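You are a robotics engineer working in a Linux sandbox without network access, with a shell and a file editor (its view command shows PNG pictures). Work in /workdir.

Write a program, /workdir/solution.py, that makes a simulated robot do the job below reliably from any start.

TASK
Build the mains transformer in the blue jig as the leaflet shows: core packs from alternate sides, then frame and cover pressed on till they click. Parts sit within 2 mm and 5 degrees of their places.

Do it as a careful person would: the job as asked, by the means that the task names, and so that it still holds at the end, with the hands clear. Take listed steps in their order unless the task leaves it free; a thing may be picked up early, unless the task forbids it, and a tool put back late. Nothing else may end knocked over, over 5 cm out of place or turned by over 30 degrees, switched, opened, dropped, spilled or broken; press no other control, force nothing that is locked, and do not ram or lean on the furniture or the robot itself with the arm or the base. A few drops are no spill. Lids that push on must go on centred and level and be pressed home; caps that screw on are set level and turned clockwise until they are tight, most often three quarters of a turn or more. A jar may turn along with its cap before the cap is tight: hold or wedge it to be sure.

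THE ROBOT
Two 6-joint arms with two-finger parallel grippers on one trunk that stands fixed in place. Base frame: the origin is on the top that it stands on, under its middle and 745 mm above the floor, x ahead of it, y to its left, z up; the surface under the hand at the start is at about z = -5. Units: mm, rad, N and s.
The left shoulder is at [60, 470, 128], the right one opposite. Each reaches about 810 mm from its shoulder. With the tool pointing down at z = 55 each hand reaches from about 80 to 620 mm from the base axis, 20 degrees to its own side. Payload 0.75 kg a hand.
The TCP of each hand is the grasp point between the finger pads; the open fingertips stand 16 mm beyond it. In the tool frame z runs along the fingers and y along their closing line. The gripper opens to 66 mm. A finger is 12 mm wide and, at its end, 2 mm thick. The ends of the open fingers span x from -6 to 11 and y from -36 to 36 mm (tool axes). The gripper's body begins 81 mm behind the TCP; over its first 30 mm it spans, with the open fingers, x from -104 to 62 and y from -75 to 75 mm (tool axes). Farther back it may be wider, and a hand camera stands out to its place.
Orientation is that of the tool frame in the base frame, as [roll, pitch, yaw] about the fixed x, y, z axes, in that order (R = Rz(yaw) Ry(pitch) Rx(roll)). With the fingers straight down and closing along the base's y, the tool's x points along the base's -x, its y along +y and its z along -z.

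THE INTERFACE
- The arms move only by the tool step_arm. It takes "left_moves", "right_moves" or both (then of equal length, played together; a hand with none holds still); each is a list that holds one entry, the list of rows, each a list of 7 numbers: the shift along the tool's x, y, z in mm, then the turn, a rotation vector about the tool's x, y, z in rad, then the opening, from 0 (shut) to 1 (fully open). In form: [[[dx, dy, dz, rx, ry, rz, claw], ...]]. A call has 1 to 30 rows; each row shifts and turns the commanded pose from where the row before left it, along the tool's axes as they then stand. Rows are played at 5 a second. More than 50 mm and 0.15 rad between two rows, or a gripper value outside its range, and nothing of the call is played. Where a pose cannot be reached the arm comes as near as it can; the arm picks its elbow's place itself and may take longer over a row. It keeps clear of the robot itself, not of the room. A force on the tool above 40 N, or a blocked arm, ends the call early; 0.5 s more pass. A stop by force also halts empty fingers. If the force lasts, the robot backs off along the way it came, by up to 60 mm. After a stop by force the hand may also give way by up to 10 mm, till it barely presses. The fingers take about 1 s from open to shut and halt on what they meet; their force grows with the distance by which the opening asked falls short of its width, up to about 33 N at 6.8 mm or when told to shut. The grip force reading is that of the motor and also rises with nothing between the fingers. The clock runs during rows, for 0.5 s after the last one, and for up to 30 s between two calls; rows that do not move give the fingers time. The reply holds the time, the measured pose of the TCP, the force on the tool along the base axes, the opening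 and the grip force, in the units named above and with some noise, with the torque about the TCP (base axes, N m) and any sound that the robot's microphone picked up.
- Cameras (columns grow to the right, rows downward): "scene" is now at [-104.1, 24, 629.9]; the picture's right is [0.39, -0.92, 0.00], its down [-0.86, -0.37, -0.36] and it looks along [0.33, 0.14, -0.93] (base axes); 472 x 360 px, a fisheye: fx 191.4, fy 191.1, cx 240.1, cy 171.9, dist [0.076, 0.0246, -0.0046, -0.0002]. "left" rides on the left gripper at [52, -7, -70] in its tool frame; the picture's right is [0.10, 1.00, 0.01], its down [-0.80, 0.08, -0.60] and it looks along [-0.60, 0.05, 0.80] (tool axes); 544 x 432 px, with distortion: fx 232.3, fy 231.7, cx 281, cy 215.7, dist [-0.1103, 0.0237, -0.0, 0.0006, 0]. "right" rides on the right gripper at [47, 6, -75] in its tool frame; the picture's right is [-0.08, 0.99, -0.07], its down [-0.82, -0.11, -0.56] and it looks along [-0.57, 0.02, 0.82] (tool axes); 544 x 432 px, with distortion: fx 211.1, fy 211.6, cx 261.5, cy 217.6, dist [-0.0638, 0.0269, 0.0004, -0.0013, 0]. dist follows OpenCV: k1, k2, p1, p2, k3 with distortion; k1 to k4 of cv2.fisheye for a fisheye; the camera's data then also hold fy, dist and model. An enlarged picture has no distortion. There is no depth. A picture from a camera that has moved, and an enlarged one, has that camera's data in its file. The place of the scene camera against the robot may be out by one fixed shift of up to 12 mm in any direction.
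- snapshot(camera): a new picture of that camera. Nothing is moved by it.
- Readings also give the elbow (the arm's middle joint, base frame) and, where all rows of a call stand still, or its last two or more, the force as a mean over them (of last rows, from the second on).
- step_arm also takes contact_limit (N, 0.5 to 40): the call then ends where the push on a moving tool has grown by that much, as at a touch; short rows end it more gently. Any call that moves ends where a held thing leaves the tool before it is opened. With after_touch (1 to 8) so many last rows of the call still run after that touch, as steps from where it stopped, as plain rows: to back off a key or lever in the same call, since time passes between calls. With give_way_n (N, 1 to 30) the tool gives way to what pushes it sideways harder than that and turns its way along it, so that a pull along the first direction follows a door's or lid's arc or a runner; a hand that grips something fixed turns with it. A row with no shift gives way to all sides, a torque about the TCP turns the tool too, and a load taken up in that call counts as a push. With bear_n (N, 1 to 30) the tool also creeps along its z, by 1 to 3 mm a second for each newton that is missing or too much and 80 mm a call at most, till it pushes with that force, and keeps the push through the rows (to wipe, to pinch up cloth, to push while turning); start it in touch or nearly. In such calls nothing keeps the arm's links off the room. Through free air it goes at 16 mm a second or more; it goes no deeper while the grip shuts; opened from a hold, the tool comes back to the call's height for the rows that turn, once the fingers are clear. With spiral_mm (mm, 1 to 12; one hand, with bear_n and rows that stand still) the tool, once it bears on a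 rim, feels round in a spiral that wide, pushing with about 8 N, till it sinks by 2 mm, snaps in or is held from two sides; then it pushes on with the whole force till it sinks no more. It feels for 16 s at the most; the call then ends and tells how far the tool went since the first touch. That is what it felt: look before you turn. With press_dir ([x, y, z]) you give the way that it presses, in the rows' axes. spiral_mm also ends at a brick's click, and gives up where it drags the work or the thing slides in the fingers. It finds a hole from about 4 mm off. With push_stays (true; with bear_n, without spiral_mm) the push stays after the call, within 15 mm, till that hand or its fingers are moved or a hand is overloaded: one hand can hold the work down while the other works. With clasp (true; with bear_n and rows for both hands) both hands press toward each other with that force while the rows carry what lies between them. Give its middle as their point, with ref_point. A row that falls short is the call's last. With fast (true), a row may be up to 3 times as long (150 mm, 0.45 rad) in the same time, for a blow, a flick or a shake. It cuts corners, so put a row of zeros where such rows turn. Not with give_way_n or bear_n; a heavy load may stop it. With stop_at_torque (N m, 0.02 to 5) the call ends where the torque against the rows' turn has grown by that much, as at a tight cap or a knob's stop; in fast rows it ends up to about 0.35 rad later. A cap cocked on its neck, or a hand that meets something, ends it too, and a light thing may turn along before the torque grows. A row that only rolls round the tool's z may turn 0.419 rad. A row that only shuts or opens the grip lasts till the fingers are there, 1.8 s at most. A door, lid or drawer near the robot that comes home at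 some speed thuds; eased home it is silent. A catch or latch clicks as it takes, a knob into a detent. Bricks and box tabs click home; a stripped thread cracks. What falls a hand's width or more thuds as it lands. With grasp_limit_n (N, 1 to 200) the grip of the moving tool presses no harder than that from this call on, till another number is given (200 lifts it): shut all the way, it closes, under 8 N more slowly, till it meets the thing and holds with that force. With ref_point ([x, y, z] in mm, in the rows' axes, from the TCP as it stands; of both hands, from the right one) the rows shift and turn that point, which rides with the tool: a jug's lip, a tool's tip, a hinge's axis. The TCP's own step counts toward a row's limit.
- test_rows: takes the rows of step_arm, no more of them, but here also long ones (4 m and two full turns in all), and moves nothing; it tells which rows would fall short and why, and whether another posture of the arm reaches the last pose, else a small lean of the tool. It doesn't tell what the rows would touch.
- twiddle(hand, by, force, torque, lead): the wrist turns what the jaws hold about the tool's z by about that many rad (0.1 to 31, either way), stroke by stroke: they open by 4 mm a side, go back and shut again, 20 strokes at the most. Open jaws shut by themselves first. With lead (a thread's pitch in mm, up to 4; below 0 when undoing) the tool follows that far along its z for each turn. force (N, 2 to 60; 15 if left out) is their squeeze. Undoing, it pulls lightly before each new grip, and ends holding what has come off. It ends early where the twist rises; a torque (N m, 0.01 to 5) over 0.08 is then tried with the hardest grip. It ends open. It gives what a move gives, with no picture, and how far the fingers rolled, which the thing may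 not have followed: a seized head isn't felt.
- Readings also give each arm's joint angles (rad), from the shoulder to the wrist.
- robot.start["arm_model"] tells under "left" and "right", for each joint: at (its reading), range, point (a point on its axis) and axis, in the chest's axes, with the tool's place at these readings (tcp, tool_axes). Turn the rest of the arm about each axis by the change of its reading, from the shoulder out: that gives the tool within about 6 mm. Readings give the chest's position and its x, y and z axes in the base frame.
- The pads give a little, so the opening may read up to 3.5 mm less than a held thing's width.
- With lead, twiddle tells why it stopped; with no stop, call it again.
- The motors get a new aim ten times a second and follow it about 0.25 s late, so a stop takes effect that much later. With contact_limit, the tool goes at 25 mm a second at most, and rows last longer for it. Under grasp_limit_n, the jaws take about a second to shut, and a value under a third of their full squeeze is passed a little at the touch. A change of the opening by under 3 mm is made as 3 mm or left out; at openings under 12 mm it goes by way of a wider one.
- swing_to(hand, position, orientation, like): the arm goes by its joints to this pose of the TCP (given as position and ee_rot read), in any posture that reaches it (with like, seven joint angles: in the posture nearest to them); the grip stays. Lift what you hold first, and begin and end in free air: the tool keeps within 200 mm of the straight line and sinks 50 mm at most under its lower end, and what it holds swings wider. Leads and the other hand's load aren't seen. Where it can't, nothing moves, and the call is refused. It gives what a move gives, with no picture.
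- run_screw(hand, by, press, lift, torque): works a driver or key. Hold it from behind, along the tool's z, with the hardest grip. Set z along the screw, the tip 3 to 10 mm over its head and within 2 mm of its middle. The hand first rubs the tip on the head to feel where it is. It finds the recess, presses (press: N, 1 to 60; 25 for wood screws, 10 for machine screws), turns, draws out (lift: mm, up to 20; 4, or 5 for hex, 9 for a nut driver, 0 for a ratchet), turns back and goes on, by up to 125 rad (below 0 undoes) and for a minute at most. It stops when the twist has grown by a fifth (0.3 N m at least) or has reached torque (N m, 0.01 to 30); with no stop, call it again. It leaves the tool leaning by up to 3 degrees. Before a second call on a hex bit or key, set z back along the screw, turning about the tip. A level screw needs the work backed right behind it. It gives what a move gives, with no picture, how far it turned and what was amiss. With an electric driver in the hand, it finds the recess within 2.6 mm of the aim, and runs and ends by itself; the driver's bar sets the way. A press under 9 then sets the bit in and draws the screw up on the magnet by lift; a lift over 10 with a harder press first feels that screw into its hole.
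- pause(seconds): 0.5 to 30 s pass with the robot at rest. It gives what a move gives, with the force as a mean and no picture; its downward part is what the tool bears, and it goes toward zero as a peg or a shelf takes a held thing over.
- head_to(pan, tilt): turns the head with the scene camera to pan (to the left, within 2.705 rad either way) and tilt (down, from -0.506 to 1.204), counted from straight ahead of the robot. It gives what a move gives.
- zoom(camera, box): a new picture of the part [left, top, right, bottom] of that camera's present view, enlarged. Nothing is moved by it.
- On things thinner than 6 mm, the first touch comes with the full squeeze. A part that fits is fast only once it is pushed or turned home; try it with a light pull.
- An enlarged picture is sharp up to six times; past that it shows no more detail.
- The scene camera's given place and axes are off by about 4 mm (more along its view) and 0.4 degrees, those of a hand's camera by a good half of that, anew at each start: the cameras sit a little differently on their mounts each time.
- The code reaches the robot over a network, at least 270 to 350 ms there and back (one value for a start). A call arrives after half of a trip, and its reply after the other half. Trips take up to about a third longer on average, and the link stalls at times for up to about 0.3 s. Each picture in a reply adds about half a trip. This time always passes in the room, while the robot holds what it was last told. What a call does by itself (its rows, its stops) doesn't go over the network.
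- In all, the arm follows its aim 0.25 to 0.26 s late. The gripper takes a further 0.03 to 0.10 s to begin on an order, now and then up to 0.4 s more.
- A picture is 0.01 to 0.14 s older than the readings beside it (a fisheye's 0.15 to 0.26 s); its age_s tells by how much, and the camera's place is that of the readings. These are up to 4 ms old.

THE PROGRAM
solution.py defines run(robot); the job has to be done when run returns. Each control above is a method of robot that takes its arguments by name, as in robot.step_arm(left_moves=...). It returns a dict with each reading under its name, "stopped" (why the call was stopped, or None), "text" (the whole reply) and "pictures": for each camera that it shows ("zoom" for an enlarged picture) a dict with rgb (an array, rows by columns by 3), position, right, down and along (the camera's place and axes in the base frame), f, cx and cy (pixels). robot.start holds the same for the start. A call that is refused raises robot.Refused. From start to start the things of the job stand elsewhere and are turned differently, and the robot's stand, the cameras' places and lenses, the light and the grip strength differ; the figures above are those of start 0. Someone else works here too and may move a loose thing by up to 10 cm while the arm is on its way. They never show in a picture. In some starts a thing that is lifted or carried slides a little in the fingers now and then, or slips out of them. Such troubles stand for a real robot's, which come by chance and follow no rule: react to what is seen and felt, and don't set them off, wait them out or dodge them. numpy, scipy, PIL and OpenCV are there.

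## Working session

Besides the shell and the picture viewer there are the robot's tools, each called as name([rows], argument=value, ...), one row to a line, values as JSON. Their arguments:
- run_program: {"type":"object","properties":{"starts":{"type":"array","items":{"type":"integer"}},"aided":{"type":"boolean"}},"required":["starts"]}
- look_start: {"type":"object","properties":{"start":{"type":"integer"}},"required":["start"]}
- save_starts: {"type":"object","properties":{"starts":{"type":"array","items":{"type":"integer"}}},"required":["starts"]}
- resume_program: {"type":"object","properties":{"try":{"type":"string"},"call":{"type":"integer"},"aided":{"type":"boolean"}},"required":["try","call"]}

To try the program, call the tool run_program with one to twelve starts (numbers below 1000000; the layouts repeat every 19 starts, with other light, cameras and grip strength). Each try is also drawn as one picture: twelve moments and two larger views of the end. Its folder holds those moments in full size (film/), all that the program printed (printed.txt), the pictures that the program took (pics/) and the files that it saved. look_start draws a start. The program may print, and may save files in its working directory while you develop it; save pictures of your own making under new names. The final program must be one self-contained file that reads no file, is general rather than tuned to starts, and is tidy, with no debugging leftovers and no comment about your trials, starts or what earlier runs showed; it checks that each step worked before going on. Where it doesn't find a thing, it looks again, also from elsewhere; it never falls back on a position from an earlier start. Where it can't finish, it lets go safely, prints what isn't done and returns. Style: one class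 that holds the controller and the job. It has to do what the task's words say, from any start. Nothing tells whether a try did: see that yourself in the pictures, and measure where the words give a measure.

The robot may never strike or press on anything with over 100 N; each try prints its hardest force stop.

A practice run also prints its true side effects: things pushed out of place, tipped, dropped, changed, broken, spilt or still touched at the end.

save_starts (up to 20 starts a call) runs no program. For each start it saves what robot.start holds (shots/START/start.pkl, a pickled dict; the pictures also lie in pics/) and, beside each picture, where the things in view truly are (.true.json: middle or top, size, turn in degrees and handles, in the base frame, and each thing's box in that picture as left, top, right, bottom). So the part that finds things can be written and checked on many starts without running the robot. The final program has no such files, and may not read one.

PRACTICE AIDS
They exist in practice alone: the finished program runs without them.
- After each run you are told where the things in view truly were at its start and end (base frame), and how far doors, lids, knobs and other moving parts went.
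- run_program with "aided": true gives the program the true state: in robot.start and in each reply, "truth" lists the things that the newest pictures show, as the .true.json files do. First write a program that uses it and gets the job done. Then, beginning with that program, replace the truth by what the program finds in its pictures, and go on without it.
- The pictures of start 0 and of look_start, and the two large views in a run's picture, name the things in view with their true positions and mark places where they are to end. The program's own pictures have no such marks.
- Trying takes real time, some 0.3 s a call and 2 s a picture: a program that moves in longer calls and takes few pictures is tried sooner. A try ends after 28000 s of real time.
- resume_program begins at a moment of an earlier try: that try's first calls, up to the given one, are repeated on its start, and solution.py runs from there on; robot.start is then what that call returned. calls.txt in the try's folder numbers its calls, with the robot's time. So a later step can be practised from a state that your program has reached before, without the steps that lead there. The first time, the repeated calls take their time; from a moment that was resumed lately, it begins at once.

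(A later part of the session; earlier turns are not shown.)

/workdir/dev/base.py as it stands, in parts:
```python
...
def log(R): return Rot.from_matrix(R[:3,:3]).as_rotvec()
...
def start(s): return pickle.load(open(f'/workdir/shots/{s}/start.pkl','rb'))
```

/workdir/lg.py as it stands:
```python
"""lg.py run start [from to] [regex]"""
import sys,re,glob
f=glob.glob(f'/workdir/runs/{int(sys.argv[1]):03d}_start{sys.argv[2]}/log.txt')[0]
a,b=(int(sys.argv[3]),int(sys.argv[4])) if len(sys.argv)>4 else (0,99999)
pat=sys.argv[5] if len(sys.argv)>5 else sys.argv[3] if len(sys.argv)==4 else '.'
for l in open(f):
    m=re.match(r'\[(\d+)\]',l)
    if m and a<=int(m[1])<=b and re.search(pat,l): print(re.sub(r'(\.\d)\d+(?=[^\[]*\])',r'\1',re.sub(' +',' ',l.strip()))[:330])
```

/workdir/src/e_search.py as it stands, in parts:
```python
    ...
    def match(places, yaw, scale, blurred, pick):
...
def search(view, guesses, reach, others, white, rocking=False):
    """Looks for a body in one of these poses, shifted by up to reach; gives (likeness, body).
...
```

View /workdir/pics/m.png

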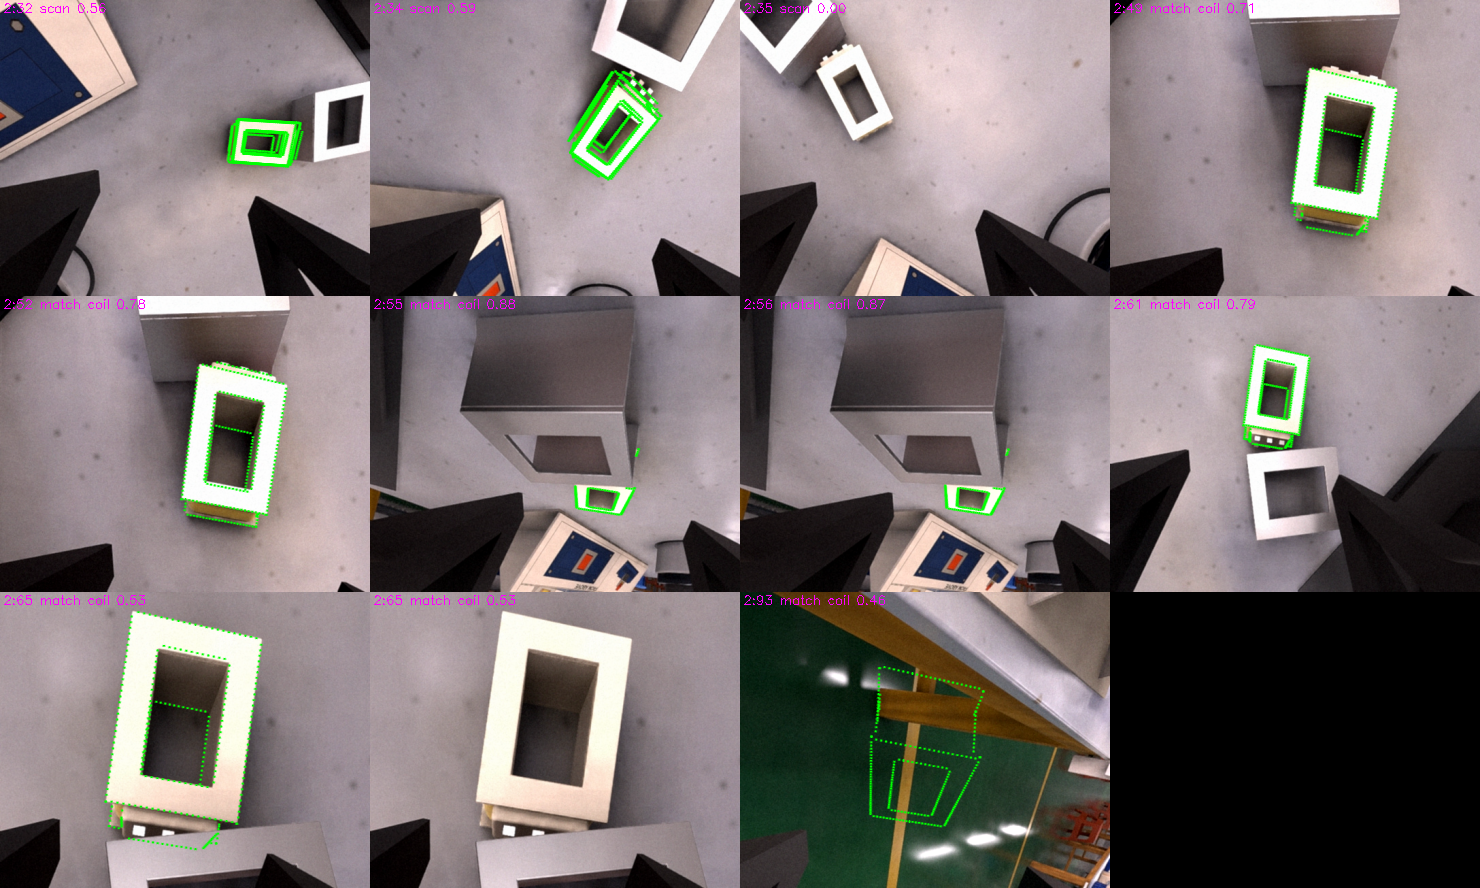

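```bash
cd /workdir/dev && cat > sl1.py <<'E'
from lib import *
rows=[]
for f in sorted(glob.glob('/workdir/runs/03[136]*/log.txt')):
    run,s=re.search(r'(\d+)_.*start(\d+)',f).groups(); cur=None; n=0
    for l in open(f):
        m=re.match(r'\[(\d+)\] slide ([\d.]+) \[(.*?)\]',l)
        if m:
            v=np.array(m[3].split(),float)
            if v[0]<-26 and cur is None: cur=[v]; n+=1; rows.append((run,s,n,int(m[1]),cur))
            elif cur is not None: cur.append(v)
        elif 'seen' in l: cur=None
A=np.array([np.r_[r[4][0][:3],r[4][1][:3]-[r[4][0][0],0,0],r[4][2][:3]-[r[4][1][0],0,0]] for r in rows if len(r[4])>2 and not(r[1]=='4' and r[2]>4)])
print(len(A)); print(np.percentile(A,[0,2,10,50,90,98,100],axis=0))
for r in rows:
    if len(r[4])>2 and (r[4][1][0]-r[4][0][0]<5.6 or abs(r[4][1][1])>1.2 or max(v[2] for v in r[4])>3) and r[2]<5: print(r[:4],[v[:3].round(1).tolist() for v in r[4][:5]])
E
python sl1.py; cd ..; python lg.py 36 30 'settle|closed|plan|MISH' | grep -B6 'did not close'; python lg.py 36 30 100 135 'settle|lower|seen';python lg.py 36 36 100 135 'settle|lower|seen'
```

```text
111
[[-33.24  -2.38  -0.02   2.95  -2.14  -0.15   0.37  -1.41  -0.08]
 [-32.71  -0.86   0.04   4.57  -1.22   0.08   2.16  -1.23  -0.04]
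 [-32.2   -0.43   0.4    6.22  -0.66   0.25   6.23  -0.97   0.29]
 [-30.08  -0.01   0.82   7.32  -0.15   1.12   7.16  -0.32   1.01]
 [-28.35   0.32   1.82   7.95   0.61   2.36   7.99   0.47   2.05]
 [-27.62   0.62   2.21   9.2    1.37   3.02   8.72   0.82   3.17]
 [-27.51   0.95   3.28   9.63   1.64   4.52   9.58   2.17   4.55]]
('031', '0', 1, 141) [[-28.6, 0.6, 2.0], [-19.6, 1.2, 1.8], [-10.0, 0.8, 1.7], [-0.4, 0.9, 1.8]]
('031', '13', 3, 321) [[-30.0, -0.1, 0.4], [-25.6, 1.4, 0.3], [-25.2, 1.4, 0.5], [-23.7, 1.3, 0.6], [-22.8, 1.2, 0.4]]
('031', '3', 1, 146) [[-31.4, 0.0, 0.3], [-25.8, 0.6, 0.7], [-18.5, 0.5, 0.6], [-11.4, 0.6, 0.2], [-4.2, -0.2, 0.4]]
('031', '5', 4, 470) [[-30.1, 0.3, 0.9], [-24.7, -0.7, 1.8], [-18.2, -1.0, 1.5], [-11.4, -0.6, 1.4], [-4.7, -1.0, 1.4]]
('033', '28', 1, 166) [[-33.2, -0.5, 3.3], [-26.1, -0.2, 3.0], [-18.2, -1.0, 2.8], [-10.6, -0.1, 3.0], [-2.3, -0.6, 2.6]]
('033', '28', 2, 308) [[-32.3, 0.3, 0.7], [-25.1, 0.7, 2.4], [-17.4, -0.4, 2.1], [-9.3, -0.3, 2.8], [-1.4, 0.1, 2.4]]
('033', '35', 2, 264) [[-27.5, -0.2, 1.8], [-22.1, 0.1, 2.5], [-16.8, 0.6, 2.0], [-10.8, 0.2, 2.6], [-4.8, 0.1, 2.0]]
('033', '37', 4, 492) [[-29.7, -2.4, 2.2], [-24.5, -2.1, 3.9], [-17.6, -0.4, 3.5], [-10.4, -0.1, 1.8], [-3.8, -0.8, 1.8]]
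('036', '13', 2, 263) [[-29.6, 0.2, 1.2], [-26.6, 1.6, 2.8], [-25.0, -0.4, 1.8], [-23.5, -0.3, 1.0], [-21.4, -0.1, 0.1]]
('036', '34', 1, 153) [[-30.5, -0.4, 0.5], [-26.6, -1.7, 4.5], [-25.1, 0.4, 2.3], [-23.1, -0.1, 0.2], [-15.7, -0.4, 0.0]]
('036', '37', 2, 266) [[-29.7, -0.8, 0.6], [-21.9, -1.3, 0.5], [-14.1, -1.4, 0.9], [-7.0, -1.2, 0.6], [0.2, -0.7, 0.6]]
('036', '4', 4, 570) [[-27.6, -0.4, 0.2], [-22.6, 1.6, 1.2], [-18.1, 2.2, 4.6], [-10.1, 2.5, 8.8], [-2.3, 3.2, 6.7]]
('036', '9', 3, 435) [[-31.6, 1.0, 2.0], [-24.4, -0.6, 2.9], [-17.1, 0.3, 3.2], [-9.3, 0.1, 3.1], [-1.8, -0.2, 2.8]]
[787] settle 0 [ 0.2 -0.3 -1.0 0.2 0.1 0.1 ] None
[811] plan 0.363 right [176.3 88.9 -4.8 ] [-0. -1. -0.] 38 None
[816] plan 2.136 right [177.2 92.6 -10.8] [-0. 1. -0.] 38 None
[827] settle 3 [ 0.0 0.3 -0.1 -0.0 0.0 0.0] None
[836] settle 7 [ 0.4 -1.4 -3.3 0. -0.1 -0.0] None
[836] closed 42.000 27.790 0.000 [ 0.4 -1.4 -3.3]
[836] MISHAP the fingers did not close on the cover
[110] settle 7 [-0.1 0.1 0.6 -0.1 0.2 0.0] None
[110] lower 0.000 [-0.1 -0.1 10.0 -0.2 -0.2 -0.0] [1.4, -7.9, -0.3]
[111] lower 0.250 [-0.3 0.6 7.6 0.2 0.1 0.0] [2.9, -17.0, 0.1]
[112] lower 0.000 [ 0.3 -0.1 5.9 0.1 0.3 0.0] [1.1, -4.5, -2.2]
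[113] lower 0.250 [-0.7 -0.5 5.3 -0.1 0.4 0.1] [0.1, 4.2, 0.6]
[114] lower 0.000 [0.2 0.5 2.7 0.2 0.1 0.0] [0.3, 0.0, -3.0]
[115] lower 0.250 [ 0.2 -0.3 0.8 0.0 0.0 0.0] [1.0, -4.5, 3.6]
[116] lower 0.575 [-0.4 -0.3 4.2 -0. 0.1 -0.0] [-0.3, 0.5, -1.9]
[117] lower 0.997 [-0.4 0.6 5.8 0.3 0.1 0.0] [1.0, -5.8, 0.3]
[118] lower 1.547 [ 0.5 0.6 5.0 0.2 -0.0 0.0] [0.7, -5.2, -0.5]
[119] lower 2.261 [-0.1 -0.3 4.0 0.2 -0.0 0.0] [2.6, -10.9, 0.2]
[124] seen [0.4 0.4 2.8 0.5 0.1 0.0]
[132] settle 0 [-0.2 -0.5 -0.9 -0.0 -0.2 -0.2] None
[104] settle 3 [-0.5 0.4 1.5 0.2 0.1 0.0] None
[114] settle 6 [-0.2 0.2 0.0 -0.1 0.1 -0.0] None
[114] lower 0.000 [-0.0 -0.3 11.6 -0.0 -0.1 0.0] [-1.2, 0.0, -2.8]
[115] lower 0.250 [ 0.5 -0.0 8.7 0.0 -0.2 0.0] [0.0, 0.5, 2.3]
[116] lower 0.575 [ 1.1 0.1 8.5 0.0 -0.3 0.0] [-0.7, 3.1, -0.9]
[117] lower 0.997 [ 0.9 -0.2 8.5 -0.0 -0.3 0.0] [0.7, 2.5, -1.6]
[118] lower 1.547 [-0.2 -0.4 7.7 -0.0 0.0 -0.1 ] [-0.8, -0.9, -0.1]
[119] lower 2.261 [-0.3 0.2 6.9 0.0 0.2 -0.1] [-0.2, 2.2, -0.6]
[124] seen [-0.3 -0.4 6.2 -0.0 0.2 0.1]
[132] settle 0 [-0.4 -0.2 -1.4 -0.4 0.0 0.0] None
```

```bash
cd /workdir && wc -l src/* && cat src/a_geom.py src/b_shapes.py
```

```text
  101 src/a_geom.py
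  299 src/b_shapes.py
  204 src/c_vision.py
   78 src/d_arm.py
  168 src/e_search.py
  312 src/f_motion.py
  353 src/g_look.py
  584 src/h_job.py
 2099 total
"""Builds an EI mains transformer in its jig with two soft-jointed arms.

The scene camera finds the things.  The hand cameras then measure, by fitting
solid models to edges, where a part lies, how it sits in the fingers and where
the jig is; every fine move closes the loop on these measurements.
Lengths are in mm, angles in rad, and poses are 4 x 4 matrices.
"""
import contextlib
import itertools
from collections import namedtuple
from types import SimpleNamespace

import cv2
import numpy as np
from scipy.spatial import ConvexHull
from scipy.spatial.transform import Rotation

HANDS = ("left", "right")
DEG = np.pi / 180

Shape = namedtuple("Shape", "name solids low high points tangents bulges patches hue halo")
Body = namedtuple("Body", "shape pose scale", defaults=[1.0])
View = namedtuple("View", "picture pose f size tone maps")
Fit = namedtuple("Fit", "body support information")
Plan = namedtuple("Plan", "cost arm index part grip berth", defaults=[None])


# ---------------------------------------------------------------- geometry

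def frame(rot=None, at=None):
    pose = np.eye(4)
    if rot is not None:
        pose[:3, :3] = rot
    if at is not None:
        pose[:3, 3] = at
    return pose


def shift(x=0.0, y=0.0, z=0.0):
    return frame(at=(x, y, z))


def turn(x=0.0, y=0.0, z=0.0):
    """The pose that turns by a rotation vector."""
    return frame(cv2.Rodrigues(np.array([x, y, z], float))[0])


def inv(pose):
    return frame(pose[:3, :3].T, -pose[:3, :3].T @ pose[:3, 3])


def rotvec(pose):
    return Rotation.from_matrix(pose[:3, :3]).as_rotvec()


def apply(pose, points):
    return np.asarray(points, float) @ pose[:3, :3].T + pose[:3, 3]


def gap(a, b):
    """Shift and rotation vector that lead from pose a to b, in the outer axes."""
    return np.r_[b[:3, 3] - a[:3, 3], rotvec(b[:3, :3] @ a[:3, :3].T)]


def nudged(pose, step):
    """The pose after a shift and a turn about its own origin, in the outer axes."""
    return frame(turn(*step[3:6])[:3, :3] @ pose[:3, :3], pose[:3, 3] + step[:3])


def yaw_of(pose):
    return np.arctan2(pose[1, 0] - pose[0, 1], pose[0, 0] + pose[1, 1])


def tilt_of(pose, axis=(0, 0, 1)):
    """How far an axis of the pose leans from the vertical."""
    return np.arccos(np.clip(pose[2, :3] @ axis, -1, 1))


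def lean_of(tool):
    return tilt_of(tool, (0, 0, -1))


def flat(x, y, z, yaw):
    return shift(x, y, z) @ turn(z=yaw)


def norm(vector):
    return float(np.linalg.norm(vector))


def norms(vectors):
    return np.linalg.norm(vectors, axis=-1)


def between(a, b, share):
    return nudged(a, gap(a, b) * share)


def cheapest(plans):
    """The plans that can be carried out, the best first."""
    return sorted((plan for plan in plans if plan.cost < np.inf), key=lambda plan: plan.cost)
# ------------------------------------------------------------------ shapes

def make_shape(name, solids, lines=None, spacing=1.5, patches=None, hue="grey", halo=0.4):
    """A shape: convex solids that block the view, and sample points along its edges.

    A line is given by its two ends; a rounded edge by the ends of its axis and
    the vector from there to its crest.  Patches are points that have its hue.
    """
    samples = []
    for line in lines or [solids[0][:2]]:
        a, b, bulge = np.array([*line, (0, 0, 0)][:3], float)
        count = max(1, int(round(norm(b - a) / spacing)) - 1)
        samples += [(a + (b - a) * (k + 1) / (count + 1), (b - a) / norm(b - a), bulge)
                    for k in range(count)]
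    planes = [np.unique(ConvexHull(s).equations.round(6), axis=0) for s in solids]
    every = np.concatenate(solids)
    return Shape(name, planes, every.min(0), every.max(0), *np.swapaxes(samples, 0, 1),
                 patches, hue, halo)


def block(xs, ys, zs):
    return np.array(list(itertools.product(xs, ys, zs)), float)


def both(half):
    return (-half, half)


def loop(points):
    return list(zip(points, points[1:] + points[:1]))


def ring(x, y, z):
    """The outline of a level rectangle with these half sides."""
    return loop([(-x, -y, z), (x, -y, z), (x, y, z), (-x, y, z)])


def posts(x, y, low, high):
    return [((a, b, low), (a, b, high)) for a in both(x) for b in both(y)]


def cage(x, y, low, high):
    return ring(x, y, low) + ring(x, y, high) + posts(x, y, low, high)


def pillow(x, y, low, high, radius):
    """The solid and the edges of a box with rounded edges."""
    centre = np.array([0, 0, (low + high) / 2])
    lines = [(a, b, radius * np.sign((np.add(a, b) / 2 - centre).round(6)) / np.sqrt(2))
             for a, b in cage(x - radius, y - radius, low + radius, high - radius)]
    cut = 0.3 * radius
    return block(both(x - cut), both(y - cut), (low + cut, high - cut)), lines


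def disc(x, y, z, radius):
    return np.array([apply(flat(x, y, z, k * 30 * DEG), (radius, 0, 0)) for k in range(12)])


def jig_shape():
    """Origin: the middle of the pocket, level with the deck; x runs along the deck."""
    x, y, pocket_x, pocket_y = 75, 22.9, 13.75, 18.05
    plate, lines = pillow(94.9, 44.85, -DECK, 8 - DECK, 2)
    solids = [plate, block(both(x), both(y), (-DECK, -POCKET))]
    solids += [block((s * pocket_x, s * x), both(y), (-POCKET - 1, 0)) for s in both(1)]
    solids += [block(both(x), (s * pocket_y, s * y), (-POCKET - 1, 0)) for s in both(1)]
    lines += cage(x, y, 8 - DECK, 0) + cage(pocket_x, pocket_y, -POCKET, 0)
    for bolt in block(both(85), both(35), [10 - DECK]):
        lines += loop([bolt + apply(turn(z=k * 60 * DEG), (0, 4.2, 0)) for k in range(6)])
    return make_shape("jig", solids, lines, 2.0)


def coil_shape():
    """Origin: the middle of its foot; the tunnel runs along x."""
    x, y, top, flange, winding = 13.1, 17.35, 49.85, 1.5, 16.7
    wide, floor, roof = 9.6, 7.35, 41.8
    terminals, lines = pillow(11.6, 13, 48.8, 53.1, 0.8)
    solids = [terminals]
    for xs in ((-x, flange - x), (x - flange, x)):
        solids += [block(xs, (s * wide, s * y), (0, top)) for s in both(1)]
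        solids += [block(xs, both(y), zs) for zs in ((0, floor), (roof, top))]
    solids += [block(both(x), (s * wide, s * (winding - 0.2)), (floor, roof)) for s in both(1)]
    solids += [block(both(x), both(13), zs) for zs in ((2, floor), (roof, top - 2))]
    for end in both(x):
        lines += loop([(end, -y, 0), (end, y, 0), (end, y, top), (end, -y, top)])
        lines += loop([(end, -wide, floor), (end, wide, floor),
                       (end, wide, roof), (end, -wide, roof)])
    lines += posts(x - flange, y, 0, top) + posts(8.15, winding, 7, 42)
    lines += [(tip, tip * (1 - flange / x, 1, 1)) for tip in block(both(x), both(y), (0, top))] * 2
    lines += [((-10, 11 * s, 6), (10, 11 * s, 6), (0, 4 * s, -4)) for s in both(1)]
    tape = np.r_[block((-5, 0, 5), both(winding), (15, 25, 35, 42)),
                 block((-5, 0, 5), both(15), [48])]
    return make_shape("coil", solids, lines, patches=tape, hue="yellow")


def e_shape():
    """Origin: the middle of its underside; the legs point along x."""
    solids = [block((-18, -9), both(27), (0, LAYER))]
    solids += [block(both(18), ys, (0, LAYER)) for ys in ((-27, -18), (-9, 9), (18, 27))]
    plan = [(-18, -27), (18, -27), (18, -18), (-9, -18), (-9, -9), (18, -9)]
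    plan += [(a, -b) for a, b in plan[::-1]]
    lines = [line for z in (0, LAYER) for line in loop([(a, b, z) for a, b in plan])]
    lines += [((a, b, 0), (a, b, LAYER)) for a, b in plan]
    face = np.r_[block((-13.5, -4, 5, 14), (-22.5, -4, 4, 22.5), (0, LAYER)),
                 block([-13.5], both(13.5), (0, LAYER))]
    return make_shape("E pack", solids, lines, patches=face)


def i_shape():
    """Origin: the middle of its underside; it runs along y."""
    return make_shape("I pack", [block(both(4.5), both(27), (0, LAYER))], cage(4.5, 27, 0, LAYER),
                 patches=block(both(1.5), np.linspace(-23, 23, 9), [LAYER]))


def frame_shape():
    """Origin: the middle of its foot; the two legs stand on either side along x."""
    x, y, top, wall, window_x, window_y, toe, knee = 25, 27, 35.3, 1.5, 14, 18.3, 26.3, 4
    solids, lines = [], ring(x, y, top) + ring(window_x, window_y, top)
    for s in both(1):
        leg = (s * (x - wall), s * x)
        solids += [block(leg, both(y), (knee, top)),
                   np.r_[block(leg, both(y), [knee]), block([s * toe], both(y), [0])],
                   block((s * window_x, s * x), both(y), (top - wall, top)),
                   block(both(x), (s * window_y, s * y), (top - wall, top))]
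        lines += [((s * toe, -y, 0), (s * toe, y, 0)),
                  ((wall - x, s * y, top - wall), (x - wall, s * y, top - wall))]
    lines += posts(x, y, knee, top) + posts(x - wall, y, knee, top - wall)
    face = np.r_[block(both(19.5), (-22, -8, 8, 22), [top]), block(both(6), both(22.5), [top])]
    return make_shape("frame", solids, lines, patches=face)


def cover_shape():
    """Origin: the middle of its rim."""
    solid, lines = pillow(14.65, 16.65, 0, 15.1, 1.25)
    return make_shape("cover", [solid], lines, 1.0, hue="orange",
                 patches=block((-11, 0, 11), (-13, 0, 13), (0, 15.1)))


def rest_shape(name, y):
    """Two wooden bars, joined by a flat one, on which packs lie."""
    solids, lines = [], []
    for x, size in ((-43.6, (7.2, y, 0, REST)), (43.6, (7.2, y, 0, REST)), (0, (38, 8, 0, 5))):
        solids.append(block(both(size[0]), both(size[1]), size[2:]) + (x, 0, 0))
        lines += list(np.add(cage(*size), (x, 0, 0)))
    return make_shape(name, solids, lines, 3.0, hue="wood", halo=0.0, patches=np.r_[
        block(both(43.6), np.linspace(5 - y, y - 5, 7), [REST]), block((-20, 0, 20), [0], [5])])


def finger_section(opening, side, up):
    """The corners of a finger, some way up from its end: two inner ones, two outer ones."""
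    inner, outer = opening / 2 - 0.06 + 0.096 * up, opening / 2 + 1.4 + 0.405 * up
    front, back, z = 8.6 + 0.213 * up, -1.48 - 0.351 * up, TIP[2] - up
    return [(back, side * inner, z), (front, side * inner, z),
            (front, side * outer, z), (back, side * outer, z)]


def finger_backs(opening, ups=(0, 7, 15, 28, 42, 56)):
    """Points on the outer faces of both fingers, in the tool frame."""
    ends = np.array([finger_section(opening, side, up)[2:] for side in both(1) for up in ups])
    return np.r_[ends[:, 0], ends[:, 1], ends.mean(1)]


def fingers_shape(opening):
    """Both fingers in the tool frame."""
    solids, lines = [], []
    for side in both(1):
        end, root, base = (finger_section(opening, side, up) for up in (0, 30, 70))
        solids.append(np.array(end + base))
        lines += [end[0:2], end[1:3], (end[0], root[0]), (end[2], root[2])]
    return make_shape("fingers", solids, lines, 1.0, halo=0.8)


DECK, POCKET, LAYER, REST = 29.7, 8.3, 8.0, 13.5
TIP = np.array([3.55, 0, 15.7])
JIG, COIL, E_PACK, I_PACK = jig_shape(), coil_shape(), e_shape(), i_shape()
FRAME, COVER = frame_shape(), cover_shape()
RESTS = [rest_shape("long rest", 72.5), rest_shape("short rest", 47.5)]
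BOARD = turn(x=60 * DEG)
LEAFLET = make_shape("leaflet", [np.r_[apply(BOARD, block(both(222), (-3, 320), [0])),
                                       block(both(222), [200], [0])]])
POLE = Body(make_shape("pole", [np.r_[disc(0, 0, -10, 55), disc(0, 0, 38, 52), disc(0, 0, 52, 40)],
                                np.r_[disc(0, 0, 40, 35), disc(0, 0, 100, 29)],
                                np.r_[disc(0, 0, 100, 22), disc(-160, 0, 600, 28)]]), frame())
STAND = make_shape("arm stand", [block((-215, 125), both(115), (-140, -118)),
                                 np.r_[disc(0, 0, -128, 75), disc(0, 0, 60, 75)]])
GUARDED = Body(make_shape("guarded zone", [block((-200, 0), both(72), (-140, -30))] + [
    np.concatenate([disc(*centre, 77) for centre in block([x], both(y), (-98, -37))])
    for x, y in ((-18, 38), (37, 26))]), frame())


def is_pack(shape):
    return shape.name.endswith("pack")


def is_rest(shape):
    return shape.name.endswith("rest")


def placed(body, pose):
    return body._replace(pose=pose)


def moved(body, by):
    return body._replace(pose=by @ body.pose)


def corners(body):
    return apply(body.pose, block(*zip(body.shape.low, body.shape.high)) * body.scale)


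def middle(body):
    return apply(body.pose, (body.shape.low + body.shape.high) / 2 * body.scale)


def rocked(body, angles):
    """The body, turned about its middle by a rotation vector."""
    return moved(body, frame(at=middle(body)) @ turn(*angles) @ frame(at=-middle(body)))


def up_of(body):
    """The axis of the body, with its sign, that points most nearly upward."""
    row = body.pose[2, :3]
    return np.sign(row) * (np.abs(row) == np.abs(row).max())


def levelled(body):
    """The body, turned about its middle until it lies level on its nearest face."""
    axis = np.cross(body.pose[:3, :3] @ up_of(body), (0, 0, 1))
    return rocked(body, axis / np.sinc(np.arcsin(norm(axis)) / np.pi))


def lookalike(body):
    """An I pack rolled onto its next face, or a coil with its ends swapped."""
    if body.shape is I_PACK:
        return rocked(body, np.pi / 2 * body.pose[:3, 1])
    return placed(body, body.pose @ shift(z=49.85 * body.scale) @ turn(x=np.pi))


def leans(body):
    return tilt_of(body.pose, up_of(body)) > 0.07


def set_on(body, spot):
    """The body, shifted until it lies on a spot."""
    return moved(body, frame(at=spot - np.r_[middle(body)[:2], corners(body)[:, 2].min()]))


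def clearance(body, points):
    """How far each point lies outside the body, at least."""
    local = apply(inv(body.pose), points)
    return np.min([(local @ planes[:, :3].T + planes[:, 3] * body.scale).max(-1)
                   for planes in body.shape.solids], 0)


def overlap(a, b, margin=0.0):
    """Whether the outlines of two bodies on the table come within a margin of each other."""
    boxes = []
    for body in (a, b):
        centre, size, angle = cv2.minAreaRect(corners(body)[:, :2].astype(np.float32))
        boxes.append((centre, tuple(np.maximum(np.add(size, margin), 1)), angle))
    return cv2.rotatedRectangleIntersection(*boxes)[0] != cv2.INTERSECT_NONE


def collides(a, b):
    """Whether two bodies cannot both be where they are."""
    points = np.r_[apply(a.pose, a.shape.points * a.scale), [middle(a)]]
    return (clearance(b, points).min() < -2.5
            or (a.shape is b.shape and norm(middle(a) - middle(b)) < 7))


def twins(a, b):
    """Whether two bodies are two rough sightings of the same thing."""
    return (a.shape is b.shape and norm((middle(a) - middle(b))[:2]) < 22
            and abs(a.pose[:3, 1] @ b.pose[:3, 1]) > 0.99)


def hides(body, eye, points, grow=-0.05):
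    """Which points the body, grown by a margin, hides from the eye."""
    back = inv(body.pose)
    eye = apply(back, eye) / body.scale
    rays = apply(back, points) / body.scale - eye
    hidden = np.zeros(len(rays), bool)
    for planes in body.shape.solids:
        rate = planes[:, :3] @ rays.T
        rate[np.abs(rate) < 1e-9] = 1e-9
        when = (grow - planes[:, 3] - planes[:, :3] @ eye)[:, None] / rate
        hidden |= np.where(rate < 0, when, 0).max(0) < np.where(rate > 0, when, 1).min(0)
    return hidden


def edges(body, eye):
    """Points and tangents of the body's edges as seen from the eye, and which of them exist."""
    points = apply(body.pose, body.shape.points * body.scale)
    tangents = body.shape.tangents @ body.pose[:3, :3].T
    bulges = body.shape.bulges @ body.pose[:3, :3].T * body.scale
    aside = np.cross(points - eye, tangents)
    aside /= norms(aside)[:, None] + 1e-9
    radius, lean = norms(bulges), (aside * bulges).sum(1)
    return (points + aside * (np.sign(lean) * radius)[:, None], tangents,
            np.abs(lean) >= 0.707 * radius)
```

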